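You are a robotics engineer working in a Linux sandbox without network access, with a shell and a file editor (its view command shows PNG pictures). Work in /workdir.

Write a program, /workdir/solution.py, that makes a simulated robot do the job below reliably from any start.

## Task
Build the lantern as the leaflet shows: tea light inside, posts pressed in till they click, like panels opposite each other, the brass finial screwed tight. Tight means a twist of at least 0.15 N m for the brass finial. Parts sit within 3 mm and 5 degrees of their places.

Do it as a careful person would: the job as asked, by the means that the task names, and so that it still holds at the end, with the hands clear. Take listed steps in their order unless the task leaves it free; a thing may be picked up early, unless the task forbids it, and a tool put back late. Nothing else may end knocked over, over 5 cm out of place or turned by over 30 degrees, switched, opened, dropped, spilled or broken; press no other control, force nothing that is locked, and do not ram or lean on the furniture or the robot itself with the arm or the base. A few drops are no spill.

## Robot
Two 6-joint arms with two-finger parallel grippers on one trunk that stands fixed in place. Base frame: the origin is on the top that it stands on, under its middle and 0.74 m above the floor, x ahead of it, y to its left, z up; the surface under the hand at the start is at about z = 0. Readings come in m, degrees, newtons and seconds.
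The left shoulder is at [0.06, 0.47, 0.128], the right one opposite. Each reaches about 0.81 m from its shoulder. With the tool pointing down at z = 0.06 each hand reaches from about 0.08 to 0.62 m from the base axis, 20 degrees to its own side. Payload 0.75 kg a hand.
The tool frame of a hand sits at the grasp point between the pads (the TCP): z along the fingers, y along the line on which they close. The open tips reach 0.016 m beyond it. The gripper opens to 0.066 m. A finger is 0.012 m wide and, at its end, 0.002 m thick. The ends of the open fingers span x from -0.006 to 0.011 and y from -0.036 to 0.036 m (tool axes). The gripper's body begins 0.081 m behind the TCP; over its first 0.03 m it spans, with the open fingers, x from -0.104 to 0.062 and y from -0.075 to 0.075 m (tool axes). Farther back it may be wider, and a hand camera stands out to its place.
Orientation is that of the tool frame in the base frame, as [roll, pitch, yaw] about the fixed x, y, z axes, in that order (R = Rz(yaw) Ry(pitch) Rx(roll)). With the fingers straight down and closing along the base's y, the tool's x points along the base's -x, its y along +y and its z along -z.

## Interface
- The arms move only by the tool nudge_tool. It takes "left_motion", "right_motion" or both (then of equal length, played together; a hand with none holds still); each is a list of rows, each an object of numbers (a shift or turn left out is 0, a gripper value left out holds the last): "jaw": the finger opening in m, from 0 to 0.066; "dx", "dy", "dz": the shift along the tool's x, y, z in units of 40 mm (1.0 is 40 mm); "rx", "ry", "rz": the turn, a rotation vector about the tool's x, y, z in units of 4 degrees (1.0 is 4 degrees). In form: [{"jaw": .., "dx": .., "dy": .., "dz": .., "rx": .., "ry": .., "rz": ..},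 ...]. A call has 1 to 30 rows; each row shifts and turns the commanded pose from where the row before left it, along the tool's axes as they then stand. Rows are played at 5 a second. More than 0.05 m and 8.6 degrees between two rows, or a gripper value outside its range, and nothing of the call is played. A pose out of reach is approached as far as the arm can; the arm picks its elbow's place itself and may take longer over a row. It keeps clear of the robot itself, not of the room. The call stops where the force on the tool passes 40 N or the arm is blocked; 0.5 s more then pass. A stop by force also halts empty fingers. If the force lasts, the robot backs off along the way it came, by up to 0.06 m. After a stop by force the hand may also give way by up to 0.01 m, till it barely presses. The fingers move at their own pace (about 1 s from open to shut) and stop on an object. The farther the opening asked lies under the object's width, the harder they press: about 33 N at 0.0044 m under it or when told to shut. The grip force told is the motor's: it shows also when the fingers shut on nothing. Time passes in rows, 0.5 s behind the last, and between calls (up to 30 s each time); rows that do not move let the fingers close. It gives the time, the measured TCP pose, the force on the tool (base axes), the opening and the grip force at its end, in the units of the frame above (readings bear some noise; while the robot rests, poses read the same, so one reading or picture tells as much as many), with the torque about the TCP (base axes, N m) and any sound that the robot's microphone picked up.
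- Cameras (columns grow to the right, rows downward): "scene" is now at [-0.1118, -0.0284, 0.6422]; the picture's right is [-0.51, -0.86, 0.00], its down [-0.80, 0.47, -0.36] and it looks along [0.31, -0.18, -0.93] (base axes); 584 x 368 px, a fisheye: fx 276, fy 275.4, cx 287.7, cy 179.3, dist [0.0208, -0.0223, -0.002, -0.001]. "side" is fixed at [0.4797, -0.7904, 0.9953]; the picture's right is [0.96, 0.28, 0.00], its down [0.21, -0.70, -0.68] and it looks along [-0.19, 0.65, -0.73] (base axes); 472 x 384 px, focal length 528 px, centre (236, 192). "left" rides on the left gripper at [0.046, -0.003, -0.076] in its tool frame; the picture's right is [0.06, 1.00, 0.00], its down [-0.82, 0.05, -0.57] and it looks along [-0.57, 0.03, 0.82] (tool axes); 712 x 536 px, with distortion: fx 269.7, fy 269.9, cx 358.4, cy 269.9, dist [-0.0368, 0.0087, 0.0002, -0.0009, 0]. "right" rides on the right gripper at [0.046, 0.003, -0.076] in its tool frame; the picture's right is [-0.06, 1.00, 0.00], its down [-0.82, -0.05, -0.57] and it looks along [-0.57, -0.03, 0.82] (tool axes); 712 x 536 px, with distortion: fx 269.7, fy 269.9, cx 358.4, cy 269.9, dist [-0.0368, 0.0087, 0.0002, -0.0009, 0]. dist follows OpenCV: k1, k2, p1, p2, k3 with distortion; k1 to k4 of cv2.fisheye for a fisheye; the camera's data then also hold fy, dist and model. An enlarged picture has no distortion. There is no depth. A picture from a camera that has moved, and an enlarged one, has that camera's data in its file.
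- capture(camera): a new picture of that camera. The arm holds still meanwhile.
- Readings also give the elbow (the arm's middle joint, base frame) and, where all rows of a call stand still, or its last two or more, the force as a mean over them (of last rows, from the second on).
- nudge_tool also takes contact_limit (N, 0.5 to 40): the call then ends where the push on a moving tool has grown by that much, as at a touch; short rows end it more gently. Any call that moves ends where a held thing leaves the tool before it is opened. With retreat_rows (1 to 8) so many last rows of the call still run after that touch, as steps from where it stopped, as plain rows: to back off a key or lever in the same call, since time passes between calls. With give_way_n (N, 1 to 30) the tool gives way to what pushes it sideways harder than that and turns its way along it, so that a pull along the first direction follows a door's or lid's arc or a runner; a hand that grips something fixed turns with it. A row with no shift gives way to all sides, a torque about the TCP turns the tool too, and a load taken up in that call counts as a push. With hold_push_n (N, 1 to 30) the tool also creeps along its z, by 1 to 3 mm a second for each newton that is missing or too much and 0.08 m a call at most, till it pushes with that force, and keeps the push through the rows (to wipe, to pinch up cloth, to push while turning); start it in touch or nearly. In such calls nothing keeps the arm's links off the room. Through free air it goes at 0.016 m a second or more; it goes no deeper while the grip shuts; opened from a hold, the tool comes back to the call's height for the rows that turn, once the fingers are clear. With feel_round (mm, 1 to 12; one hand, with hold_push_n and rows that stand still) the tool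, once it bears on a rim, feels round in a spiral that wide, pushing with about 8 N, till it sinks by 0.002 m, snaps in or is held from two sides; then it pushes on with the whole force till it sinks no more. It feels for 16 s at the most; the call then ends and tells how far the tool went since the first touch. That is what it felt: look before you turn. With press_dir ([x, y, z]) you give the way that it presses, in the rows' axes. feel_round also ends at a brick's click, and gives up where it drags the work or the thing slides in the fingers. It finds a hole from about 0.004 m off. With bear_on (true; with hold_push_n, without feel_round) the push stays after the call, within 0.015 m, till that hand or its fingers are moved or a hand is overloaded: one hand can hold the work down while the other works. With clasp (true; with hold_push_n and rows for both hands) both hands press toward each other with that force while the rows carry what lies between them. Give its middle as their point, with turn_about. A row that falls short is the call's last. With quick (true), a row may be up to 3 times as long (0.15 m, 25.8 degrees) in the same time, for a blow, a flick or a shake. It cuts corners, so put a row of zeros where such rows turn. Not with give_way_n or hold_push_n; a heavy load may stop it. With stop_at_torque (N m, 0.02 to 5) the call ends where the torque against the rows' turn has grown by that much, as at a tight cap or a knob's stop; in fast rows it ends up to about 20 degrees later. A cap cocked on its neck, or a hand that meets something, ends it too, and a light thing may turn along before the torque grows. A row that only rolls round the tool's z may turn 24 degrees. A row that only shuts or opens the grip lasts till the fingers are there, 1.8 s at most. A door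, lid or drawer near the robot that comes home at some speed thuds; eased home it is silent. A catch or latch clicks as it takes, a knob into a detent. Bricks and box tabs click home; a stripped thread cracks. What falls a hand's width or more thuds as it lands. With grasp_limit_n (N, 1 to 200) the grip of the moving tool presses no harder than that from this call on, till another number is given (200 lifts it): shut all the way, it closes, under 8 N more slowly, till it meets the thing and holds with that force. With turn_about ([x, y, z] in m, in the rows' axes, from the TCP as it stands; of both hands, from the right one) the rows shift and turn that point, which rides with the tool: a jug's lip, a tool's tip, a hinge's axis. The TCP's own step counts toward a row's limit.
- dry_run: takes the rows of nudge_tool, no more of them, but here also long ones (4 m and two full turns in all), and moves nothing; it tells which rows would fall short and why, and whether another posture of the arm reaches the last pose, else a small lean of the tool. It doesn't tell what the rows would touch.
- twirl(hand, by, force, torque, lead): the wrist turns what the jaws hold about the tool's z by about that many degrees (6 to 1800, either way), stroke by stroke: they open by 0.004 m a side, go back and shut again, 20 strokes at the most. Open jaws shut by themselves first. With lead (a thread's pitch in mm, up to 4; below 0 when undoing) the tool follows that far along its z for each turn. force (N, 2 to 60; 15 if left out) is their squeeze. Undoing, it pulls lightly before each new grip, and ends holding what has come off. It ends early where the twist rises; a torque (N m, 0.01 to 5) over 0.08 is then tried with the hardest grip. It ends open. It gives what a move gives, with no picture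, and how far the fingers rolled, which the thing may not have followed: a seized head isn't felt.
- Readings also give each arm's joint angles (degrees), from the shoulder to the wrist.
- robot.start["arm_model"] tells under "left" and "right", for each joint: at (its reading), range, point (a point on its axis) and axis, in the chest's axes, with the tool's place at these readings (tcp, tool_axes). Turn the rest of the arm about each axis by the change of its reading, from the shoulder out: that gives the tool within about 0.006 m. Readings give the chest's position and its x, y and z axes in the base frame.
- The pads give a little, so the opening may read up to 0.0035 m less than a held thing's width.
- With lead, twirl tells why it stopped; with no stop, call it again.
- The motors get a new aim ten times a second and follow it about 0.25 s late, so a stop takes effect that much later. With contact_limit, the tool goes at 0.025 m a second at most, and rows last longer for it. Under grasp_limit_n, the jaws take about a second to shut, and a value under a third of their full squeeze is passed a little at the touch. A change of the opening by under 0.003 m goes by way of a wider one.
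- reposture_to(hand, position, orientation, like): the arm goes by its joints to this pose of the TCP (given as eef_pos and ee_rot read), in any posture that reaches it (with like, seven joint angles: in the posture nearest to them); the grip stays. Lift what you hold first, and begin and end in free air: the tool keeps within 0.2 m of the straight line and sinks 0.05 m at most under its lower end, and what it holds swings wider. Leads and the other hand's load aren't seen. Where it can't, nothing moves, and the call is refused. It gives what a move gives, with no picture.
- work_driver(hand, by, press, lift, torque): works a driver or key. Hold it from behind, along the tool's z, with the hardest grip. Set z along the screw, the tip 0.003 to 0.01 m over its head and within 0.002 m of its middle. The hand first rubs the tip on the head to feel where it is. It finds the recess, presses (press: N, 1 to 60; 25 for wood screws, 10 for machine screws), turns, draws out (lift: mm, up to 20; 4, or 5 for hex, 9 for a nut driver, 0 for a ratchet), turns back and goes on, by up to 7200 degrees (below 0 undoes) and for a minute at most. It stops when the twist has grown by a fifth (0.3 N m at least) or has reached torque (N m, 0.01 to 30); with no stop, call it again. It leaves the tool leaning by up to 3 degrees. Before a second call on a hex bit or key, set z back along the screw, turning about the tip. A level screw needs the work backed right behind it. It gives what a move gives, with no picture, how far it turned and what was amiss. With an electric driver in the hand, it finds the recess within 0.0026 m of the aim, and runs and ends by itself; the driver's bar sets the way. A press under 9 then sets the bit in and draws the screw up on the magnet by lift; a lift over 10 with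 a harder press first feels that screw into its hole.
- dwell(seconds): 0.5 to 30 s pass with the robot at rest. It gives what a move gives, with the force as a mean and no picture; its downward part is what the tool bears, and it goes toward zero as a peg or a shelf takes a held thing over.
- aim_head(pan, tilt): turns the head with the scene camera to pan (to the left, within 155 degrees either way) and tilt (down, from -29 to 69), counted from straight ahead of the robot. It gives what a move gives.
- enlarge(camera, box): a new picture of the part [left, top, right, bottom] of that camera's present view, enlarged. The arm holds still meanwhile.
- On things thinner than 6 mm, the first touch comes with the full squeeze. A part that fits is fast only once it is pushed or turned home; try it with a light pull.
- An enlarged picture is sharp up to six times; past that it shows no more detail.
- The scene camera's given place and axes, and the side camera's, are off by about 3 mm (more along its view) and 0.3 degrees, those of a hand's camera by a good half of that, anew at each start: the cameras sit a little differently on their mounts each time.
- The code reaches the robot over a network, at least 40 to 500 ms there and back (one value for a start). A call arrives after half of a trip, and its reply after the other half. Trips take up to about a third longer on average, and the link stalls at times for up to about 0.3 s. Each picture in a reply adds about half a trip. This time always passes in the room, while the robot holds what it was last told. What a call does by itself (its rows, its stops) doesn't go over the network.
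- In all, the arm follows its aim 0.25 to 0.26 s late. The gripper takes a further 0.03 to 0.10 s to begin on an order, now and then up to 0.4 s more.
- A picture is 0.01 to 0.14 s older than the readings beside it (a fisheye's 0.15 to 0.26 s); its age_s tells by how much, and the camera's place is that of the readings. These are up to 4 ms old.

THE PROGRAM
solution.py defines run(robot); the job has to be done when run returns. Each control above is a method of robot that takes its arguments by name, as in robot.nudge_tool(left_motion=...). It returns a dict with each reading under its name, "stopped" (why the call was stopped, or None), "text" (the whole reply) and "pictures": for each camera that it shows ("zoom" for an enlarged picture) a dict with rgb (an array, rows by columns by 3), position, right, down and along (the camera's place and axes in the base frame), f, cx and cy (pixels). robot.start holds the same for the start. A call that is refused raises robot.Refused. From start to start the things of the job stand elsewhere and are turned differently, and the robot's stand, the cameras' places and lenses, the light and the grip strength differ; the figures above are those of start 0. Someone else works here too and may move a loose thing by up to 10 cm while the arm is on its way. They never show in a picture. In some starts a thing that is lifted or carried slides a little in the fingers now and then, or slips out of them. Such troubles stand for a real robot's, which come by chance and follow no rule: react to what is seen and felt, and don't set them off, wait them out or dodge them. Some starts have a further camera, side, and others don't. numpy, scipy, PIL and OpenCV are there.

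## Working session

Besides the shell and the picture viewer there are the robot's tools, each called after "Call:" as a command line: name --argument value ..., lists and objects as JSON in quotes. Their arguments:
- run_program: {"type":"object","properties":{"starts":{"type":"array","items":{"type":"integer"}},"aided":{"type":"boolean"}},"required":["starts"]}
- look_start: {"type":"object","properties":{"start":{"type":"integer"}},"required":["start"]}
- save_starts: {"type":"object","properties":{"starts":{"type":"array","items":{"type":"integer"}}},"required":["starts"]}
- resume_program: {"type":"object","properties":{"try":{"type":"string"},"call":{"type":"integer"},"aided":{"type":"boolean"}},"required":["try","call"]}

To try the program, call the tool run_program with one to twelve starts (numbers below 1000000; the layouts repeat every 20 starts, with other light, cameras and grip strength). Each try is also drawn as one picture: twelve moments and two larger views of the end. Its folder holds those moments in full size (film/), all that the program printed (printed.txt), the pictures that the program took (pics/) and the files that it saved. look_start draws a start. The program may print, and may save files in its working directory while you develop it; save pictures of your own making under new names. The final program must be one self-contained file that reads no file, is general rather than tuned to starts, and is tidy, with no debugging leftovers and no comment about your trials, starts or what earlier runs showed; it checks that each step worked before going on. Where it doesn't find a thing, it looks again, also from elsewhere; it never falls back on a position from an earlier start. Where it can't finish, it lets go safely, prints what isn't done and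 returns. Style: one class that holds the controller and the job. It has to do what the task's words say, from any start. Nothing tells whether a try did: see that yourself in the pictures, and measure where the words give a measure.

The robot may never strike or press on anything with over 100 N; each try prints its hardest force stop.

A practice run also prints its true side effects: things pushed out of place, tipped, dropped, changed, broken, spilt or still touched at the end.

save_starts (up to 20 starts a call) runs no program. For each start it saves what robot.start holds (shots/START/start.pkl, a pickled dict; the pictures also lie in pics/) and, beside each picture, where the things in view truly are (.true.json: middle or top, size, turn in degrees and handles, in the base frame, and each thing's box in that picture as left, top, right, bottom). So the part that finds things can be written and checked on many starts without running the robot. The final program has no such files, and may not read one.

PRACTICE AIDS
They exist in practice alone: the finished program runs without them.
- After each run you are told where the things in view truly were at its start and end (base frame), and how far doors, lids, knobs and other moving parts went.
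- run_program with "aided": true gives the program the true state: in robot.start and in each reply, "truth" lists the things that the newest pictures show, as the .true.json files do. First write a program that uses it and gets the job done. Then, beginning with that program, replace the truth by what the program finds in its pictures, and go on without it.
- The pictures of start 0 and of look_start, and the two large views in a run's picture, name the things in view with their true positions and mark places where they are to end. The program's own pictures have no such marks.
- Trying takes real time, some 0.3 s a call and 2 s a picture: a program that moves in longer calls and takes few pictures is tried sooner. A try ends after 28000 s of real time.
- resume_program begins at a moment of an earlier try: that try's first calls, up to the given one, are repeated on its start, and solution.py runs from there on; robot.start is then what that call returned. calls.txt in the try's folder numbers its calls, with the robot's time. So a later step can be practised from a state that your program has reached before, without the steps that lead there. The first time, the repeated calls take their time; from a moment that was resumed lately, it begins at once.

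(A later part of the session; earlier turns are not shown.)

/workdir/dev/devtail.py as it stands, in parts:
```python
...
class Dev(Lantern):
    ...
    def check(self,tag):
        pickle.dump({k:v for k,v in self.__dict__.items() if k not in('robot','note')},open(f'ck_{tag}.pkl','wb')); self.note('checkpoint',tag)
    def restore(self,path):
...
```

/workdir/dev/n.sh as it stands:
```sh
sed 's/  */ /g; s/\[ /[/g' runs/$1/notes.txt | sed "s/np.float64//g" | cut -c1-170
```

```bash
cd /workdir; for s in 300 302 303 306 307 310 312 315; do echo == $s; grep -E "HEARD|MISHAP|checkpoint|TIGHTEN|CRASH|PRESS|Error" runs/032_start$s/notes.txt | sed 's/  */ /g; s/HEARD //; s/checkpoint/CK/' | cut -c1-110 | awk '/PRESS/{c++} c<3' | tr '\n' ';' | cut -c1-2600; echo; done
```

```text
== 300
[85 177s] MISHAP the tea light doesn't go in;[142 261s] CK 12;[163 305s] snap;[168 310s] CK 11;[188 349s] snap;[193 354s] CK 10;[228 418s] snap;[233 423s] CK 9;[251 457s] snap;[256 461s] CK 8;[273 500s] pop;[278 513s] pop;[283 518s] CK 7;[304 566s] pop, pop;[309 571s] CK 6;[332 618s] CK 5;[355 664s] CK 4;[377 711s] CK 3;[400 755s] CK 2;[431 808s] CK 1;[492 937s] snap;[493 941s] pop;[565 1053s] MISHAP the finial is not where it was;[674 1195s] TIGHTEN 0.12 [ 0. 0.02 -0.02 0. 0.05 0.02 0. 0.04 0. 0.03 0.05 0.08 0.08 0.11 0.15 0.16 0.07 0.02 ;[694 1213s] TIGHTEN 0.12 [0. 0.21 0.2 0.16 0.14 0.15] 0.205 [([262, -44, 200], 15), ([262, -44, 165], 88), ([2;[699 1218s] CK 0;[699 1218s] PRESS (0, 0) right [ -1.3 3.3 163.3 -179.9 -0. -90.4] 1.2 0;[713 1242s] snap;[714 1243s] snap;[732 1262s] pop, pop;[736 1267s] PRESS (0, 0) right [ -1.6 3.1 163.2 -179.9 -0. -90.4] 1.2 0;[751 1284s] snap, snap;[759 1292s] MISHAP the right arm was stopped: stopped in row 2 (right hand): the force on the tool passed its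 ;

== 302
[59 149s] CK 12;[82 200s] snap;[87 204s] CK 11;[104 242s] snap;[109 246s] CK 10;[130 291s] snap;[135 296s] CK 9;[152 335s] snap;[157 339s] CK 8;[172 376s] pop;[182 395s] CK 7;[199 433s] pop;[201 441s] pop;[206 446s] CK 6;[228 492s] CK 5;[245 532s] snap;[249 540s] pop;[250 542s] snap;[256 557s] pop, pop;[256 557s] MISHAP the right arm was stopped: stopped in row 24 (right hand): the force on the tool passed its ;[274 590s] CK 4;[291 635s] snap, snap, thud;[292 637s] pop, pop;[299 649s] snap;[300 650s] pop;

== 303
[42 108s] CK 12;[61 143s] snap;[66 148s] CK 11;[88 191s] snap;[93 195s] CK 10;[114 241s] snap;[119 246s] CK 9;[137 281s] snap;[142 286s] CK 8;[162 337s] pop, pop;[167 341s] CK 7;[186 387s] pop, pop;[191 391s] CK 6;[218 448s] CK 5;[239 491s] CK 4;[259 532s] CK 3;[282 576s] CK 2;[306 627s] CK 1;[492 908s] TIGHTEN 0.14 [0. 0.01 0.02 0.03 0.04 0.03 0.06 0.03 0.01 0.02 0.03 0.05 0.06 0.08 0.07 0.1 0.1 0.15;[497 913s] CK 0;[497 913s] PRESS (0, 0) right [ -0.1 2.2 163.6 -179.9 0. -91.3] 1.2 0;[511 933s] snap;[512 934s] snap;[515 937s] snap;[519 942s] MISHAP the right arm was stopped: stopped in row 2 (right hand): the force on the tool passed its l;[519 942s] PRESS (0, 0) right [ -0.1 2.1 163.5 -179.9 0. -91.3] 1.2 3;[520 944s] pop, pop;[530 956s] pop;[533 959s] snap;[535 962s] snap;[537 964s] snap;[548 976s] pop;[552 981s] pop;

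== 306
[46 122s] CK 12;[62 156s] snap;[67 160s] CK 11;[112 231s] snap;[117 236s] CK 10;[136 276s] snap;[141 280s] CK 9;[157 313s] snap;[162 317s] CK 8;[177 351s] pop;[179 358s] pop;[184 363s] CK 7;[201 400s] pop;[206 414s] pop;[211 418s] CK 6;[236 468s] CK 5;[260 514s] CK 4;[281 557s] CK 3;[306 605s] CK 2;[351 692s] CK 1;[377 740s] snap;[378 741s] pop;[390 758s] snap;[391 764s] pop;[514 972s] snap, snap;[516 973s] pop, pop;[530 993s] snap;[531 994s] pop;[553 1007s] TIGHTEN 0.16 [ 0. -0.03 -0.02 0.01 0.04 0.05 0.01 0. 0.01 0. 0.07 0.09 0.1 0.14 0.16 0.27 0.29] 0.;[558 1011s] CK 0;[558 1011s] PRESS (0, 0) left [ -0. -2.4 163.4 179.7 -0.1 88.3] 1.2 0;[574 1043s] snap;[575 1044s] snap, snap;[587 1056s] pop;[588 1057s] snap;[589 1058s] pop;[591 1060s] pop, pop;[596 1066s] PRESS (0, 0) left [ 0.1 -2.3 163.3 179.7 -0.1 88.4] 1.2 0;[609 1080s] snap;[611 1082s] snap;[616 1087s] snap;[619 1090s] MISHAP the left arm was stopped: stopped in row 2 (left hand): the force on the tool passed its li;

== 307
[45 114s] CK 12;[63 155s] snap;[69 160s] CK 11;[85 194s] snap;[90 198s] CK 10;[123 253s] snap;[128 257s] CK 9;[144 286s] snap;[149 290s] CK 8;[168 330s] pop;[169 336s] pop;[174 340s] CK 7;[198 394s] pop, pop;[203 398s] CK 6;[229 450s] CK 5;[258 514s] MISHAP the sunburst panel doesn't sit in its place;[276 551s] snap;[277 552s] pop;[279 555s] snap;[289 570s] CK 4;[309 613s] pop;[312 616s] CK 3;[338 669s] CK 2;[362 716s] CK 1;[419 831s] TIGHTEN 0.15 [0. 0.53] 0.265 [([312, 7, 207], 167), ([312, 8, 165], 173), ([313, 8, 20], -94)];[427 849s] MISHAP the finial doesn't sit in its place;[433 869s] CRASH Traceback (most recent call last):;KeyError: None;

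== 310
[29 87s] MISHAP the tea light has moved;[57 138s] CK 12;[98 212s] snap;[103 217s] CK 11;[135 276s] snap;[140 280s] CK 10;[158 316s] snap;[163 320s] CK 9;[180 351s] snap;[185 355s] CK 8;[197 383s] pop;[202 392s] snap;[203 394s] pop;[213 408s] snap;[214 410s] pop;[219 423s] pop;[224 428s] CK 7;[245 478s] pop, pop;[250 482s] CK 6;[273 530s] CK 5;[296 574s] CK 4;[309 606s] snap;[310 608s] pop;[319 618s] CK 3;[345 670s] CK 2;[374 723s] CK 1;[405 782s] snap;[406 788s] pop;[440 846s] MISHAP the finial is not where it was;[478 922s] MISHAP the finial is not where it was;[543 1029s] snap;[553 1046s] pop;[556 1050s] snap;[559 1054s] pop;[594 1087s] TIGHTEN 0.14 [ 0. -0.03 -0.02 -0.01 -0.01 -0.03 -0.01 -0.05 -0.03 0.01 0.08 0.11 0.13 0.17 0.16 0.;[613 1107s] TIGHTEN 0.14 [0. 0.09 0.2 0.25] 0.225 [([264, 3, 200], -88), ([264, 3, 165], -2), ([265, 4, 20], -;[618 1111s] CK 0;[618 1111s] PRESS (0, 0) left [ -0. -2.4 163.8 179.9 -0.1 89. ] 1.2 0;[631 1143s] snap;[632 1144s] snap;[639 1152s] MISHAP the left arm was stopped: stopped in row 2 (left hand): the force on the tool passed its li;[639 1152s] PRESS (0, 0) left [ -0.6 -2.5 163.9 179.9 -0.2 89. ] 1.2 2;[648 1165s] snap;[649 1166s] pop;[651 1168s] snap, pop;[659 1177s] MISHAP the left arm was stopped: stopped in row 2 (left hand): the force on the tool passed its li;

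== 312
[42 118s] CK 12;[67 169s] snap;[72 174s] CK 11;[126 261s] snap;[131 265s] CK 10;[147 298s] snap;[152 302s] CK 9;[172 339s] snap;[177 343s] CK 8;[192 377s] pop;[193 378s] snap;[194 380s] pop;[201 392s] CK 7;[214 424s] pop;[219 436s] pop;[224 441s] CK 6;[250 492s] CK 5;[267 527s] pop;[275 541s] CK 4;[295 583s] CK 3;[320 635s] CK 2;[344 679s] CK 1;[531 958s] TIGHTEN 0.12 [ 0. 0.04 -0.01 -0.01 -0.01 0.03 0.05 0. 0. 0.09 0.08 0.14 0.13 0.21 0.26] 0.235 [([21;[536 963s] CK 0;[536 963s] PRESS (0, 0) left [ 0. -0.5 163.2 179.9 0. 88.7] 1.2 0;[550 984s] snap, snap;[567 1001s] pop, pop;[572 1007s] PRESS (0, 0) left [ 0.1 -0.5 163.1 179.9 0.1 88.9] 1.2 0;[581 1018s] snap;[587 1024s] snap;[589 1026s] snap;[604 1042s] pop;[605 1043s] pop, pop;

== 315
[83 183s] MISHAP the tea light doesn't go in;[129 256s] CK 12;[175 343s] snap;[180 348s] CK 11;[196 384s] snap;[201 389s] CK 10;[218 424s] snap;[223 429s] CK 9;[240 463s] snap;[245 468s] CK 8;[269 517s] pop;[271 525s] pop;[276 530s] CK 7;[294 576s] pop;[296 578s] snap;[299 580s] CK 6;[316 624s] pop;[321 629s] CK 5;[339 671s] pop;[344 676s] CK 4;[366 723s] CK 3;[390 770s] CK 2;[414 814s] CK 1;[464 914s] snap;[465 917s] pop;[470 924s] pop;[541 1052s] snap;[543 1054s] pop;[550 1068s] snap;[558 1082s] pop;[585 1123s] TIGHTEN 0.12 [0. 0.06 0.22 0.37] 0.295 [([316, 8, 200], -9), ([316, 8, 165], 178), ([315, 7, 20], ;[590 1128s] CK 0;[590 1128s] PRESS (0, 0) left [ -0.3 1.3 163.5 179.7 0.1 89.7] 1.6 -1;[604 1155s] snap;[605 1156s] snap;[614 1167s] MISHAP the left arm was stopped: stopped in row 2 (left hand): the force on the tool passed its li;[614 1167s] PRESS (0, 0) left [ -0.2 1.1 163.5 179.8 0.1 89.8] 1.6 1;[622 1179s] pop, pop;[624 1181s] snap;[625 1182s] snap;[631 1190s] MISHAP the left arm was stopped: stopped in row 2 (left hand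): the force on the tool passed its li;
```

```bash
cd /workdir; sh dev/n.sh 032_start306 | awk '/\[558 /,/\[640 /' | cut -c1-150 | head -100
```

```text
[558 1011s] fit roof [0.1 -1.3 136.3 0.1 -0.3 -1.7] d [0.1 0.8 0.1 -0. 0. -0.8] 0.41 1.0 591 
[558 1011s] fit finial [-0.1 -1.4 183.4 0.1 0.2 -2. ] d [-0.1 0. 1.1 -0. 0.5 -0.3] 0.29 0.93 293 
[558 1011s] fit finial [-0.2 -1.4 183.7 0.2 0.2 -2.1] d [-0.1 -0. -3.6 0.1 0.4 -0.4] 0.29 0.93 293 
[558 1011s] fit finial [-0.1 -1.5 197.2 0.6 -0.4 -1.4] d [0. -0.1 3.9 0.5 -0.1 0.3] 0.19 0.83 257 
[558 1011s] SEATED finial [-0.1 0. 1.1 -0. 0.5 -0.3] True
[558 1011s] checkpoint 0
[558 1011s] PRESS (0, 0) left [-0. -2.4 163.4 179.7 -0.1 88.3] 1.2 0
[563 1029s] fit roof [0.3 -1.3 136.2 0.1 -0.3 -1.6] d [0.1 0.1 -0.1 0. 0. 0.1] 0.4 1.0 480 
[564 1032s] near [1.6 -0.9 0.6] [-0.2 -0.3 0.4]
[565 1033s] sink [2.4 -0.2 2. 0. -0.5 0.4] [-2.5, 7.1, -0.9] 0
[566 1034s] sink [2.3 -0. 1.9 0.1 -0.5 0.4] [-4.2, 7.0, -1.3] 0
[567 1035s] sink [2.3 -0. 1.9 0.1 -0.5 0.4] [-2.9, 6.5, -1.3] 0
[568 1036s] sink [2.4 -0. 1.8 0.1 -0.5 0.4] [-1.9, 3.1, -0.4] 0
[569 1037s] sink [2.4 -0. 1.7 0.1 -0.5 0.4] [-1.3, 2.4, -0.1] 0
[570 1038s] sink [2.4 -0. 1.7 0.1 -0.5 0.4] [-1.2, 2.6, 1.0] 0
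[571 1040s] sink [2.4 -0. 1.5 0.1 -0.5 0.4] [-0.6, 1.9, 0.3] 0
[572 1041s] sink [2.4 0.1 1.5 0.1 -0.5 0.4] [-0.9, 2.5, 0.1] 0
[573 1042s] press 6 [3.1 0.2 -1.1 0.5 -0.5 0.4] [-4.2, 7.2, 1.0] 0
[574 1043s] HEARD snap
[574 1043s] press 9 [3.1 -0. -1.1 0.5 -0.5 0.4] [-3.6, 9.3, 4.9] 1
[575 1044s] HEARD snap, snap
[575 1044s] press 12 [3.1 -0.1 -1.2 0.5 -0.5 0.4] [-3.6, 7.9, 9.0] 3
[576 1045s] press 15 [3.1 -0.2 -1.2 0.5 -0.5 0.3] [2.4, -4.4, 19.2] 3
[577 1046s] press 18 [3.1 -0.3 -1.2 0.7 -0.5 0.3] [-0.1, 1.0, 20.5] 3
[578 1047s] press 21 [3.1 -0.3 -1.5 1. -0.3 0.3] [-5.8, 11.1, 19.4] 3
[579 1048s] press 24 [3.1 -0.3 -1.5 1.1 -0.3 0.3] [-5.7, 11.8, 20.8] 3
[580 1049s] press 27 [3. -0.5 -1.7 1.3 -0.2 0.4] [-0.3, 1.1, 30.7] 3
[581 1050s] press 30 [3.1 -0.6 -1.8 1.4 -0.2 0.4] [1.3, -2.1, 36.6] 3
[582 1051s] press 33 [3.1 -0.6 -1.9 1.8 0. 0.3] [-9.8, 19.5, 30.0] 3
[583 1052s] ease 32 [3.1 -0.6 -1.8 1.9 0. 0.3] [0.0, 1.1, 32.6] 3
[584 1053s] ease 29 [3.1 -0.5 -1.8 2. 0.1 0.3] [-6.0, 13.2, 21.3] 3
[585 1054s] ease 26 [3.2 -0.6 -1.7 2.1 0.1 0.3] [2.2, -4.5, 28.3] 3
[586 1055s] ease 23 [3.2 -0.6 -1.7 2.2 0.1 0.4] [-1.4, 2.8, 20.7] 3
[587 1056s] HEARD pop
[587 1056s] ease 20 [3.1 -0.7 -1.7 2.4 -0. 0.3] [-2.6, 5.5, 15.4] 2
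[588 1057s] HEARD snap
[588 1057s] ease 17 [3.2 -0.6 -1.6 2.5 -0. 0.3] [-1.9, 4.7, 12.1] 3
[589 1058s] HEARD pop
[589 1058s] ease 14 [3.3 -0.8 -1.5 2.6 -0. 0.3] [1.8, -3.5, 13.9] 2
[590 1059s] ease 11 [3.3 -0.8 -1.4 2.7 -0.1 0.2] [0.9, -2.0, 8.7] 2
[591 1060s] HEARD pop, pop
[591 1060s] ease 8 [3.2 -0.3 -1.3 2.8 -0.1 0.2] [-5.1, 11.3, -1.3] 0
[592 1061s] ease 5 [4.1 1.2 -1.1 3.2 -0.4 0.2] [-4.4, 9.4, -2.7] 0
[593 1062s] ease 2 [4.1 1.6 -0.3 3.4 -0.4 0.3] [-3.3, 5.1, -3.4] 0
[594 1063s] ease -1 [5. 1.5 0.5 3.3 -0.6 0.3] [4.1, -7.1, -1.1] 0
[596 1066s] lift [0.6 -0.9 17.1 -0.1 -0.2 0.2] [6.4, -17.0, 2.8] 0
[596 1066s] PRESS (0, 0) left [0.1 -2.3 163.3 179.7 -0.1 88.4] 1.2 0
[599 1067s] fit roof [0.4 -1. 136.3 0.1 -0.2 -1.3] d [0.1 0.3 0.1 -0. 0. 0.3] 0.44 1.0 525 
[600 1070s] near [-0.3 -0.6 1.5] [-0.1 -0.1 0.2]
[601 1071s] sink [-0.3 -0.2 2.3 0. 0. 0.2] [-1.0, 0.8, 0.6] 0
[602 1072s] sink [-0.5 -0.2 1.5 0. 0. 0.3] [1.3, -3.0, 1.5] 0
[603 1073s] sink [-0.5 -0.1 1.3 0. 0. 0.3] [1.8, -4.5, 2.6] 0
[604 1074s] sink [-0.4 0. -0. 0.1 0. 0.3] [2.2, -6.9, 2.9] 0
[605 1075s] sink [-0.2 -0.3 -0.2 0. 0. 0.2] [2.5, -2.2, 3.5] 0
[606 1076s] sink [-0.2 -0.3 -0.4 0.1 0. 0.3] [0.7, -2.2, 3.3] 0
[607 1078s] sink [-0.3 -0. -0.6 0.1 0. 0.2] [0.4, -2.1, 4.3] 0
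[608 1078s] sink [-0.3 -0.3 -0.8 0.1 0. 0.2] [0.6, -2.1, 2.5] 0
[609 1080s] HEARD snap
[609 1080s] press 6 [-0.6 0.2 -1.5 0.3 0.1 0.3] [-5.4, 11.5, 0.4] 1
[610 1080s] press 9 [-0.6 0.1 -1.6 0.3 0.1 0.3] [-3.5, 7.7, 5.3] 1
[611 1082s] HEARD snap
[611 1082s] press 12 [-0.5 0.1 -1.6 0.3 0.1 0.3] [1.2, -2.9, 14.1] 2
[612 1082s] press 15 [-0.4 -0. -1.6 0.3 0.1 0.3] [4.2, -8.3, 21.0] 2
[613 1084s] press 18 [-0.5 -0. -1.8 0.5 0.2 0.3] [-3.4, 7.7, 17.2] 2
[614 1085s] press 21 [-0.5 -0. -1.8 0.5 0.2 0.3] [-2.4, 4.4, 21.6] 2
[615 1086s] press 24 [-0.5 -0. -1.9 0.5 0.2 0.2] [-5.1, 9.2, 22.0] 2
[616 1087s] HEARD snap
[616 1087s] press 27 [-0.6 -0.1 -1.9 0.5 0.2 0.2] [-1.7, 2.4, 29.1] 3
[617 1088s] press 30 [-0.7 -0. -1.9 0.6 0.2 0.2] [-8.2, 15.8, 26.9] 3
[618 1089s] press 33 [-0.7 -0.1 -2. 0.7 0.1 0.2] [-4.3, 11.4, 31.2] 3
[619 1090s] STOP nudge_tool stopped in row 2 (left hand): the force on the tool passed its limit at 40 N (the readings are from after the stop); the c
[619 1090s] MISHAP the left arm was stopped: stopped in row 2 (left hand): the force on the tool passed its limit at 40 N (the readings are from after
[619 1090s] PRESS (0, 0) left [0.3 -2. 163.4 179.8 -0.1 88.7] 1.2 3
[622 1092s] fit roof [0.2 -0.7 136.4 0.1 -0.2 -1.3] d [-0.2 0.3 0.1 -0. 0. 0. ] 0.44 1.0 523 
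[623 1094s] near [0.3 0. 1.8] [-0.1 -0. -0.1]
[624 1096s] sink [-0.1 0.4 3.8 0.1 0.1 -0. ] [-3.7, 7.4, -0.9] 3
[625 1097s] sink [0. 0.4 3.7 0.1 0.1 -0. ] [-0.1, 1.1, 0.6] 3
[626 1098s] sink [-0.3 0.7 3.7 0.1 0.1 -0. ] [0.7, 0.2, 1.0] 3
[627 1099s] sink [-0.2 0.7 3.6 0.1 0.1 -0.1] [0.1, 0.4, 2.2] 3
[628 1100s] sink [-0.2 0.7 3.4 0.1 0.1 -0.1] [-0.1, -0.2, 1.4] 3
[629 1101s] sink [-0.1 0.4 3.3 0.1 0.1 -0.1] [2.8, -4.8, 4.3] 3
[630 1102s] sink [0.1 0.3 3. 0.1 0.1 -0.1] [2.3, -3.6, 3.8] 3
[631 1103s] sink [0.1 0.4 2.8 0.1 0.1 -0.1] [2.3, -3.5, 3.6] 3
[632 1104s] press 6 [-0.4 1.3 -1. 0.6 0.2 -0.1] [-2.8, 6.1, -0.7] 3
[633 1105s] press 9 [-0.1 1.4 -1.8 0.7 0.2 -0.1] [1.1, -1.0, 11.0] 3
[634 1106s] press 12 [-0.1 1.5 -1.9 0.7 0.2 -0.1] [-3.6, 5.6, 12.2] 3
[635 1107s] press 15 [-0.1 1.5 -1.9 0.8 0.2 -0.1] [-1.9, 3.5, 16.4] 3
[636 1108s] press 18 [0. 1.5 -2. 0.9 0.2 -0. ] [-1.6, 2.6, 18.6] 3
[637 1109s] press 21 [0. 1.2 -1.9 1. 0.2 -0.1] [3.6, -7.6, 29.4] 3
[638 1110s] press 24 [0. 1.3 -2. 1.1 0.2 -0.1] [-5.0, 6.4, 24.1] 3
[639 1111s] press 27 [0. 1.2 -2.1 1.1 0.2 -0.1] [0.2, -0.9, 33.1] 3
[640 1112s] press 30 [0. 1.2 -2.1 1.2 0.2 -0.1] [-3.1, 5.5, 33.6] 3
```

```bash
cd /workdir; sh dev/n.sh 032_start312 | awk '/\[536 /,/\[625 /' | grep -v " fit " | cut -c1-150 | head -90
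```

```text
[536 963s] SEATED finial [0.3 -0.1 0.5 -0.4 -0.2 0.7] True
[536 963s] checkpoint 0
[536 963s] PRESS (0, 0) left [0. -0.5 163.2 179.9 0. 88.7] 1.2 0
[540 973s] near [0.5 0.3 -0. ] [-0. -0. 0.2]
[541 974s] sink [0.5 -0. 1.6 -0.1 -0. 0.2] [1.3, -3.3, 3.2] 0
[542 975s] sink [0.5 -0. 1.5 -0.1 -0. 0.2] [-0.2, -1.5, 3.3] 0
[543 976s] sink [0.6 -0. 1.4 -0.1 -0. 0.2] [0.4, -0.9, 3.2] 0
[544 978s] sink [0.7 -0.1 1.2 -0.1 -0. 0.2] [0.9, -1.6, 2.4] 0
[545 978s] sink [0.7 -0. 1. -0.1 -0. 0.2] [0.9, -1.2, 3.9] 0
[546 980s] sink [0.7 -0.1 0.8 -0.1 -0. 0.2] [0.3, -2.1, 3.1] 0
[547 981s] sink [0.7 -0. 0.7 -0.1 -0. 0.2] [-0.1, -1.3, 3.5] 0
[548 982s] sink [0.7 -0. 0.5 -0. -0. 0.2] [1.1, -0.5, 3.1] 0
[549 983s] press 6 [0.6 -0.2 -1.5 0.2 -0. 0.2] [0.1, -1.1, 6.6] 0
[550 984s] HEARD snap, snap
[550 984s] press 9 [0.6 -0.2 -1.4 0.2 -0. 0.2] [0.0, -0.1, 11.6] 2
[551 985s] press 12 [0.6 -0.2 -1.4 0.2 -0. 0.2] [-0.6, -0.3, 15.0] 2
[552 986s] press 15 [0.6 -0.3 -1.4 0.1 -0. 0.2] [1.5, -3.3, 19.0] 2
[553 987s] press 18 [0.6 -0.1 -1.5 0.2 -0. 0.2] [-3.4, 7.4, 16.9] 2
[554 988s] press 21 [0.6 -0.1 -1.5 0.2 -0. 0.2] [-3.4, 6.2, 20.9] 2
[555 989s] press 24 [0.6 -0.2 -1.5 0.2 -0. 0.2] [-0.6, 1.3, 26.6] 2
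[556 990s] press 27 [0.6 -0.2 -1.6 0.2 -0. 0.2] [-1.9, 4.3, 28.6] 2
[557 991s] press 30 [0.6 -0.2 -1.6 0.2 -0. 0.2] [0.5, 2.8, 33.7] 2
[558 992s] press 33 [0.6 -0.2 -1.6 0.2 -0. 0.2] [-0.3, -1.0, 39.0] 2
[559 993s] ease 32 [0.6 -0.2 -1.6 0.2 -0. 0.2] [1.9, -6.2, 35.7] 2
[560 994s] ease 29 [0.6 -0.2 -1.6 0.2 -0. 0.2] [3.4, -9.1, 34.1] 2
[561 995s] ease 26 [0.6 -0.2 -1.5 0.2 -0. 0.2] [3.9, -8.3, 29.4] 2
[562 996s] ease 23 [0.6 -0.1 -1.5 0.2 -0. 0.2] [1.6, -6.8, 24.7] 2
[563 997s] ease 20 [0.5 -0. -1.5 0.2 -0. 0.2] [1.5, -4.3, 20.1] 2
[564 998s] ease 17 [0.5 -0. -1.4 -0. -0.1 0.2] [3.1, -8.4, 17.8] 2
[565 999s] ease 14 [0.5 0.1 -1.4 -0.1 -0.1 0.2] [-1.3, 1.2, 9.3] 2
[566 1000s] ease 11 [0.4 0.2 -1.4 -0.1 -0.1 0.2] [0.3, -0.3, 6.4] 2
[567 1001s] HEARD pop, pop
[567 1001s] ease 8 [0.3 0.9 -1.4 -0. -0. 0.2] [1.2, -5.0, 4.7] 0
[568 1002s] ease 5 [0.4 0.6 -1.4 -0.1 -0.1 0.2] [3.9, -11.0, 6.5] 0
[569 1003s] ease 2 [0.4 0.6 -1.4 -0.2 -0.1 0.2] [3.2, -9.3, 2.1] 0
[570 1004s] ease -1 [0.1 0.7 -1.3 -0.2 -0. 0.2] [2.5, -7.9, -0.5] 0
[572 1007s] lift [-0.8 1.7 18.6 0.1 -0.1 -0.1] [-3.9, 11.9, -4.7] 0
[572 1007s] PRESS (0, 0) left [0.1 -0.5 163.1 179.9 0.1 88.9] 1.2 0
[576 1012s] near [-0.1 -1.8 2.2] [-0.5 -0.3 0.2]
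[577 1014s] near [0.1 -0.4 0.7] [-0.3 0. 0.3]
[578 1015s] sink [-0.2 0.2 -1.3 0.3 0.4 0.3] [-2.4, 4.2, -0.6] 0
[579 1016s] sink [-0. 0.1 -1.4 0.4 0.3 0.3] [-2.2, 4.2, 2.5] 0
[580 1017s] sink [-0. -0.1 -1.4 0.4 0.3 0.3] [-1.3, 1.9, 6.0] 0
[581 1018s] HEARD snap
[581 1018s] sink [0.1 0. -1.4 0.4 0.3 0.3] [-2.0, 0.6, 5.9] 1
[582 1019s] sink [0.1 0. -1.4 0.4 0.3 0.3] [-1.4, 0.5, 6.2] 1
[583 1020s] sink [0.1 0. -1.4 0.4 0.3 0.3] [0.0, 1.3, 6.4] 1
[584 1021s] sink [0.2 0. -1.4 0.4 0.3 0.3] [-0.7, 1.0, 6.6] 1
[585 1022s] sink [0.2 -0.1 -1.4 0.3 0.3 0.3] [-0.5, 0.7, 6.0] 1
[586 1023s] press 6 [0.3 -0.1 -1.4 0.4 0.3 0.3] [-1.2, 2.8, 9.9] 1
[587 1024s] HEARD snap
[587 1024s] press 9 [0.2 -0.2 -1.5 0.7 0.2 0.1] [-3.9, 7.8, 11.6] 2
[588 1025s] press 12 [0.2 -0.2 -1.6 0.9 0.1 -0. ] [-3.8, 8.2, 13.5] 2
[589 1026s] HEARD snap
[589 1026s] press 15 [0.1 -0.3 -1.6 1.1 0.1 -0. ] [-2.9, 8.1, 16.7] 3
[590 1027s] press 18 [0.1 -0.3 -1.6 1.2 0.1 -0. ] [-3.5, 8.3, 20.5] 3
[591 1028s] press 21 [0.2 -0.3 -1.7 1.2 0.1 -0. ] [-4.1, 7.8, 23.7] 3
[592 1029s] press 24 [0.2 -0.3 -1.7 1.2 0.1 -0. ] [-3.9, 7.9, 28.9] 3
[593 1030s] press 27 [0.4 -0.3 -1.7 1.2 0.1 -0. ] [-0.8, -0.3, 34.0] 3
[594 1032s] press 30 [0.4 -0.1 -1.7 1.3 0.1 -0. ] [-5.8, 13.3, 31.2] 3
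[595 1032s] press 33 [0.4 -0.2 -1.8 1.3 0.1 -0. ] [-4.4, 12.5, 34.1] 3
[596 1034s] ease 32 [0.4 -0.1 -1.7 1.3 0.1 -0. ] [-3.4, 8.0, 29.4] 3
[597 1035s] ease 29 [0.4 -0.1 -1.7 1.4 0.1 -0. ] [-2.6, 5.1, 27.7] 3
[598 1036s] ease 26 [0.4 -0.1 -1.7 1.4 0.1 -0. ] [-4.2, 8.7, 22.4] 3
[599 1037s] ease 23 [0.4 -0.1 -1.6 1.4 0.1 -0. ] [-3.8, 6.7, 19.3] 3
[600 1038s] ease 20 [0.4 -0.1 -1.6 1.5 0.1 -0. ] [-1.9, 3.8, 18.6] 3
[601 1039s] ease 17 [0.5 -0.2 -1.6 1.5 0.1 -0. ] [1.1, -3.0, 19.4] 3
[602 1040s] ease 14 [0.5 -0.2 -1.6 1.6 0.1 -0. ] [-0.6, 0.3, 14.0] 3
[603 1041s] ease 11 [0.4 -0.2 -1.5 1.8 0.1 -0.1] [-0.2, -1.1, 10.4] 3
[604 1042s] HEARD pop
[604 1042s] ease 8 [0.2 0. -1.5 1.9 -0. -0.1] [-2.5, 6.0, 4.8] 2
[605 1043s] HEARD pop, pop
[605 1043s] ease 5 [0.2 0.2 -1.5 2.1 0.1 -0.1] [-2.3, 4.5, 1.7] 0
[606 1044s] ease 2 [-0.1 0.8 -1.3 2.2 0.1 -0.1] [-2.0, 6.5, -0.9] 0
[607 1045s] ease -1 [-0.4 1.6 -1.2 2.5 0.2 -0.1] [-2.1, 5.2, -4.4] 0
[609 1048s] lift [1.7 0. 13. 1. 0.4 -0.2] [1.2, -0.7, -4.1] 0
[609 1048s] PRESS (46, -46) left [45. -47.1 163.3 179.9 0.1 88.8] 0.9 0
[610 1054s] HEARD snap
[613 1057s] HEARD pop
[613 1057s] near [-0.2 -2.6 24.5] [-3.2 -1.2 -0.1]
[614 1059s] near [-0.2 -2.4 23.4] [-2.6 -1. -0.3]
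[615 1060s] near [0.7 -2.7 21.1] [-2.7 -1.4 0. ]
[616 1062s] HEARD snap
[616 1062s] near [0.3 -0.9 19.3] [-2. -1.1 0. ]
[617 1064s] sink [0.1 -0.4 21.4 -2. -1.1 0. ] [-4.5, 10.6, 20.2] 1
[618 1064s] sink [0.1 -0.4 21.4 -1.8 -1. 0. ] [-5.8, 13.7, 18.3] 1
[619 1066s] sink [0.1 -0.3 21.4 -1.8 -1. 0. ] [-6.3, 12.2, 19.1] 1
[620 1067s] sink [0.2 -0.2 21.4 -1.7 -1. 0. ] [-6.0, 11.5, 18.7] 1
[621 1068s] sink [0.2 -0.2 21.4 -1.7 -1. 0. ] [-5.5, 11.8, 20.3] 1
[622 1069s] sink [0.2 -0.2 21.4 -1.7 -1. 0. ] [-5.7, 11.4, 20.9] 1
```

```bash
cd /workdir; for s in 300 302 303 306 307 310 312 315; do awk '/checkpoint 8/{exit} {print}' runs/032_start$s/notes.txt | grep -B2 -A1 "HEARD snap" | grep -E "move|pressed|HEARD" | sed 's/  */ /g' | cut -c1-80 | tr '\n' ';' | cut -c1-900; echo; done; ls -lt dev/*.py | head -30 | awk '{print $5,$8,$9}' | tr '\n' ' '; ls runs | tr '\n' ' '
```

```text
[161 303s] move [ 0. 1.2 -1. -8. ] -> [ 0.6 -2.3] -6.5 [2.1, 4.1, 3.4];[162 304s] move [ 0. 1.2 -1. -10.5] -> [ 0.6 -2.1] -8.4 [-1.4, 0.3, 4.9];[163 305s] HEARD snap;[163 305s] pressed 4 0.3 [0.4, 0.3, 9.9];[186 347s] move [ 0. 0.8 -1. -8. ] -> [ 0.7 -1.9] -7.9 [2.4, 8.2, -1.8];[187 348s] move [ 0. 0.8 -1. -10.5] -> [ 1. -2.2] -8.5 [0.6, -1.0, 4.9];[188 349s] HEARD snap;[188 349s] pressed 4 0.5 [-3.1, -4.5, 4.9];[226 416s] move [ 0. 0.9 -0.1 -8. ] -> [-0.2 -1.5] -8.2 [-7.2, 11.6, -2.5];[227 417s] move [ 0. 0.9 -0.1 -10.5] -> [-0.1 -1.1] -8.8 [-3.4, 4.0, 4.2];[228 418s] HEARD snap;[228 418s] pressed 4 0.1 [-4.4, 6.9, 3.7];[249 455s] move [ 0. 0.7 -1. -8. ] -> [ 0.2 -2.5] -9.1 [3.8, -12.6, 0.8];[250 456s] move [ 0. 0.7 -1. -10.5] -> [ 0.2 -2.4] -9.1 [-1.2, -1.5, 3.1];[251 457s] HEARD snap;[251 457s] pressed 4 -0.2 [-2.9, 3.9, 6.6];

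[80 198s] move [ 0. 0.1 -0.6 -10.5] -> [-0.5 -1.3] -6.6 [-0.9, -0.6, 3.2];[81 199s] pressed 4 1.8 [-1.8, 1.4, 3.1];[82 200s] HEARD snap;[82 200s] pressed 7 0.7 [-0.7, 2.2, 7.3];[102 239s] move [ 0. 1. -0.2 -8. ] -> [ 0.7 -0.7] -9.3 [4.3, -10.5, 0.0];[103 240s] move [ 0. 1. -0.2 -10.5] -> [ 0.6 -0.7] -9.2 [-2.5, 1.9, 2.9];[104 242s] HEARD snap;[104 242s] pressed 4 -0.1 [-2.2, 4.2, 7.4];[128 289s] move [ 0. 1. 0.9 -10.5] -> [0.6 0.4] -8.9 [0.0, -1.6, 4.2];[129 290s] pressed 4 0.9 [1.4, -0.1, 6.3];[130 291s] HEARD snap;[130 291s] pressed 7 0.2 [-1.0, 1.7, 10.7];[150 332s] move [ 8. -1.5 -1.5 -7.9] -> [0.7 0.6] -6.0 [1.4, 1.7, 6.7];[151 334s] move [ 0. 0.7 0.6 -8. ] -> [0.5 0.1] -7.7 [0.8, -3.2, 2.9];[152 335s] HEARD snap;[152 335s] move [ 0. 0.7 0.6 -10.5] -> [0.1 0.3] -9.1 [-2.3, 0.7, 7.6];

[59 141s] move [ 0. 1.4 -1. -10.5] -> [ 1.4 -3.1] -8.1 [-0.7, 1.6, 6.0];[60 142s] pressed 4 0.4 [-1.4, -1.9, 7.2];[61 143s] HEARD snap;[61 143s] pressed 7 -0.6 [-6.1, -7.3, 9.5];[86 189s] move [ 0. 0.3 -1. -10.5] -> [-0.2 -3. ] -7.7 [-0.7, 1.1, 6.0];[87 190s] pressed 4 1.3 [0.9, 0.1, 6.2];[88 191s] HEARD snap;[88 191s] pressed 7 0.3 [0.3, -2.9, 12.9];[112 239s] move [ 0. 0.9 0.1 -8. ] -> [ 0.7 -0.2] -9.1 [4.9, -10.7, 1.3];[113 240s] move [ 0. 0.9 0.1 -10.5] -> [ 0.7 -0.5] -9.1 [1.0, -3.8, 4.1];[114 241s] HEARD snap;[114 241s] pressed 4 -0.3 [-3.2, 4.5, 5.0];[135 279s] move [ 0. 0.8 0.3 -8. ] -> [ 0.6 -0.3] -8.9 [3.1, -10.0, 1.4];[136 280s] move [ 0. 0.8 0.3 -10.5] -> [ 0.5 -0.4] -9.2 [0.9, -3.6, 5.8];[137 281s] HEARD snap;[137 281s] pressed 4 -0.1 [-4.0, 9.0, 4.3];

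[60 153s] move [ 8. -1.5 -1.5 -7.9] -> [ 1.4 -1.2] -6.6 [2.2, -2.1, 5.6];[61 154s] move [ 0. 1.4 -1. -8. ] -> [ 1. -2.9] -8.9 [5.7, -11.1, 2.9];[62 156s] HEARD snap;[62 156s] move [ 0. 1.4 -1. -10.5] -> [ 0.5 -2.7] -9.4 [0.1, -0.8, 5.6];[110 229s] move [ 0. 0.5 1.3 -8. ] -> [-0.3 0.6] -7.5 [-5.5, 11.8, -0.5];[111 230s] move [ 0. 0.5 1.3 -10.5] -> [-0. 1.2] -8.3 [-0.6, 0.1, 6.7];[112 231s] HEARD snap;[112 231s] pressed 4 0.6 [-1.0, 4.1, 5.2];[134 273s] move [ 8. -1.5 -1.5 -7.9] -> [ 1.3 -1.1] -5.0 [0.8, 1.1, 6.0];[135 275s] move [ 0. 1.3 -1. -8. ] -> [ 1.6 -1.7] -7.6 [4.8, -8.5, 2.3];[136 276s] HEARD snap;[136 276s] move [ 0. 1.3 -1. -10.5] -> [ 1.2 -1.3] -8.3 [-4.5, 3.6, 3.6];[155 310s] move [ 8. -1.5 -1.5 -7.9] -> [ 0.3 -0.3] -5.6 [0.6, 0.3, 7.3];[156 312s] move [ 0. 0.3 -0.3 -8. ] -> [ 0. -0.5] -9.1 [3.0, -10.4, 0.5];[157 313s] HEARD snap;[157 313s] move [ 0. 0.3 -0.3 -10.5] -> [ 0.1 -

[61 152s] move [ 8. -1.5 -1.5 -7.9] -> [ 2.3 -1.9] -2.6 [3.7, -5.7, 7.8];[62 153s] move [ 8. -4. -2. -2.4] -> [-0.2 0.3] -4.6 [-3.4, 11.7, -2.1];[63 155s] HEARD snap;[63 155s] move [ 0. -0.2 0.3 -8. ] -> [ 0.8 -0.5] -9.4 [8.7, -13.9, 1.7];[83 191s] move [ 8. -1.5 -1.5 -7.9] -> [ 1.5 -0.6] -7.3 [2.9, -5.9, 6.0];[84 193s] move [ 0. 1.5 -0.6 -8. ] -> [ 1.1 -1.2] -9.1 [4.4, -12.4, 2.4];[85 194s] HEARD snap;[85 194s] move [ 0. 1.5 -0.6 -10.5] -> [ 0.5 -0.8] -10.1 [1.6, -5.5, 4.5];[121 251s] move [ 0. 1.2 -0.4 -10.5] -> [ 1.1 -0.9] -8.2 [-0.9, 1.3, 4.6];[122 252s] pressed 4 0.1 [-4.8, 6.0, 2.8];[123 253s] HEARD snap;[123 253s] pressed 7 -0.7 [-3.5, 4.0, 7.9];[142 283s] move [ 8. -1.5 -1.5 -7.9] -> [1. 0.2] -6.0 [1.6, -0.3, 6.6];[143 285s] move [ 0. 1. 0.2 -8. ] -> [ 0.7 -0.3] -8.9 [2.8, -7.0, -0.7];[144 286s] HEARD snap;[144 286s] move [ 0. 1. 0.2 -10.5] -> [0.7 0. ] -10.3 [-0.7, -0.1, 7.9];

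[96 210s] move [ 8. -3.9 -2.5 -7.9] -> [-0.2 -3.7] -4.6 [0.1, -2.0, 5.1];[97 211s] move [ 0. -0.2 -1. -8. ] -> [ 0.8 -2.3] -7.4 [8.4, -13.1, 0.5];[98 212s] HEARD snap;[98 212s] move [ 0. -0.2 -1. -10.5] -> [ 0.5 -1.9] -10.0 [4.7, -7.2, 4.9];[133 273s] move [ 0. 0.7 1.1 -8. ] -> [0.8 1.3] -8.1 [-3.9, 12.5, -1.1];[134 274s] move [ 0. 0.7 1.1 -10.5] -> [0.7 1.5] -8.5 [0.2, -0.5, 5.0];[135 276s] HEARD snap;[135 276s] pressed 4 0.1 [-3.0, 6.4, 4.9];[156 313s] move [ 8. -1.5 -1.5 -7.9] -> [ 0.8 -1.2] -4.4 [1.7, 0.7, 4.9];[157 315s] move [ 0. 0.8 -1. -8. ] -> [ 0.6 -1.7] -8.0 [5.0, -9.5, 0.8];[158 316s] HEARD snap;[158 316s] move [ 0. 0.8 -1. -10.5] -> [ 0.5 -1.3] -9.2 [1.8, -4.3, 7.3];[178 348s] move [ 8. -1.5 -1.5 -7.9] -> [ 1.2 -0.5] -6.8 [1.0, 0.1, 6.5];[179 350s] move [ 0. 1.2 -0.5 -8. ] -> [ 0.7 -1.6] -9.4 [1.5, -7.7, 1.3];[180 351s] HEARD snap;[180 351s] move [ 0. 1.2 -0.5 -10.5] -> [ 0.

[65 167s] move [ 0. 1.5 -1. -10.5] -> [ 1.6 -3.6] -9.6 [2.6, -6.4, 3.2];[66 168s] pressed 4 -0.2 [-0.1, 0.2, 4.1];[67 169s] HEARD snap;[67 169s] pressed 7 -1.1 [1.7, -1.0, 9.8];[124 259s] move [ 0. 1.2 -0.5 -10.5] -> [ 1.1 -0.7] -9.6 [3.0, -5.1, 3.3];[125 260s] pressed 4 0.0 [-0.1, -2.0, 3.2];[126 261s] HEARD snap;[126 261s] pressed 7 -0.9 [0.5, -4.3, 9.2];[145 295s] move [ 8. -1.5 -1.5 -7.9] -> [0.7 0.4] -6.5 [1.1, 2.0, 7.8];[146 297s] move [ 0. 0.7 0.4 -8. ] -> [ 0.3 -0.4] -9.1 [3.9, -9.7, 0.3];[147 298s] HEARD snap;[147 298s] move [ 0. 0.7 0.4 -10.5] -> [ 0.3 -0.4] -10.2 [1.1, -2.4, 7.3];[170 337s] move [ 0. 1. 0.3 -8. ] -> [0.5 0. ] -8.7 [2.6, -9.6, -0.9];[171 338s] move [ 0. 1. 0.3 -10.5] -> [ 0.5 -0.5] -8.9 [-0.5, -2.2, 7.6];[172 339s] HEARD snap;[172 339s] pressed 4 0.3 [-1.0, 0.8, 4.9];

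[173 341s] move [ 0. 0.9 0.8 -8. ] -> [0.6 0.1] -8.7 [-11.2, 14.2, -0.2];[174 342s] move [ 0. 0.9 0.8 -10.5] -> [0.6 0.2] -9.3 [-5.7, 7.8, 3.0];[175 343s] HEARD snap;[175 343s] pressed 4 -0.4 [-6.4, 9.9, 4.9];[194 381s] move [ 8. -1.5 -1.5 -7.9] -> [ 1. -0.4] -6.5 [0.3, 3.4, 5.1];[195 383s] move [ 0. 1. -0.4 -8. ] -> [ 0.8 -1.4] -9.4 [3.5, -13.9, 2.2];[196 384s] HEARD snap;[196 384s] move [ 0. 1. -0.4 -10.5] -> [ 0.4 -1.1] -10.6 [-1.8, -0.7, 5.3];[216 421s] move [ 8. -1.5 -1.5 -7.9] -> [1.3 0.3] -4.6 [1.3, 0.1, 6.2];[217 423s] move [ 0. 1.3 0.3 -8. ] -> [ 1.1 -0.2] -8.3 [6.9, -9.6, 3.1];[218 424s] HEARD snap;[218 424s] move [ 0. 1.3 0.3 -10.5] -> [ 0.9 -0.1] -9.4 [4.1, -4.6, 7.4];[238 460s] move [ 8. -1.5 -1.5 -7.9] -> [0.4 1.1] -7.0 [1.0, 0.6, 6.5];[239 462s] move [ 0. 0.4 1.1 -8. ] -> [-0. 0.8] -9.8 [5.0, -11.3, 0.4];[240 463s] HEARD snap;[240 463s] move [ 0. 0.4 1.1 -10.5] -> [-0.2 0.

4189 02:43 dev/mock.py 2711 02:02 dev/f1.py 722 02:00 dev/tw2.py 643 01:58 dev/tw.py 88 00:47 dev/main.py 2636 00:47 dev/devtail.py 1966 00:41 dev/p1.py 1134 00:41 dev/pre.py 1700 00:21 dev/e18.py 253 00:18 dev/r1.py 1869 23:49 dev/e17.py 1905 23:23 dev/e16.py 2046 23:23 dev/xi.py 898 23:15 dev/xs.py 3165 21:44 dev/e15.py 2060 21:30 dev/e14.py 2093 21:04 dev/e13.py 850 21:01 dev/e12.py 1733 19:57 dev/k20.py 1738 19:55 dev/k19.py 929 19:53 dev/e11.py 492 19:52 dev/k18.py 526 19:51 dev/k17.py 528 19:51 dev/k16.py 595 19:50 dev/k15.py 980 19:49 dev/k14.py 818 19:44 dev/e10.py 3079 19:36 dev/e9.py 458 19:34 dev/k13.py 1378 19:32 dev/k12.py 002_start1 003_start1 004_start1 005_start1 006_start16 006_start7 006_start9 007_start10 007_start16 007_start7 007_start9 008_start1 009_start1 010_start1 011_start1 011_start7 012_start1 012_start12 012_start3 013_start1 013_start12 013_start3 014_start2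 015_start1 015_start2 015_start3 015_start7 016_start2 017_start2 018_start1 018_start12 018_start3 019_start1 020_start1 021_start18 021_start5 022_start17 022_start2 023_start17 023_start2 024_start28 024_start32 024_start35 025_start48 025_start52 025_start55 026_start1 027_start1 027_start55 028_start1 028_start12 028_start15 028_start19 028_start2 028_start3 029_start100 029_start101 029_start103 029_start105 029_start106 029_start107 029_start109 029_start110 029_start113 029_start115 029_start116 029_start119 030_start200 030_start201 030_start204 030_start206 030_start208 030_start213 031_start221 031_start224 031_start225 031_start228 031_start234 031_start237 032_start300 032_start302 032_start303 032_start306 032_start307 032_start310 032_start312 032_start315 
```

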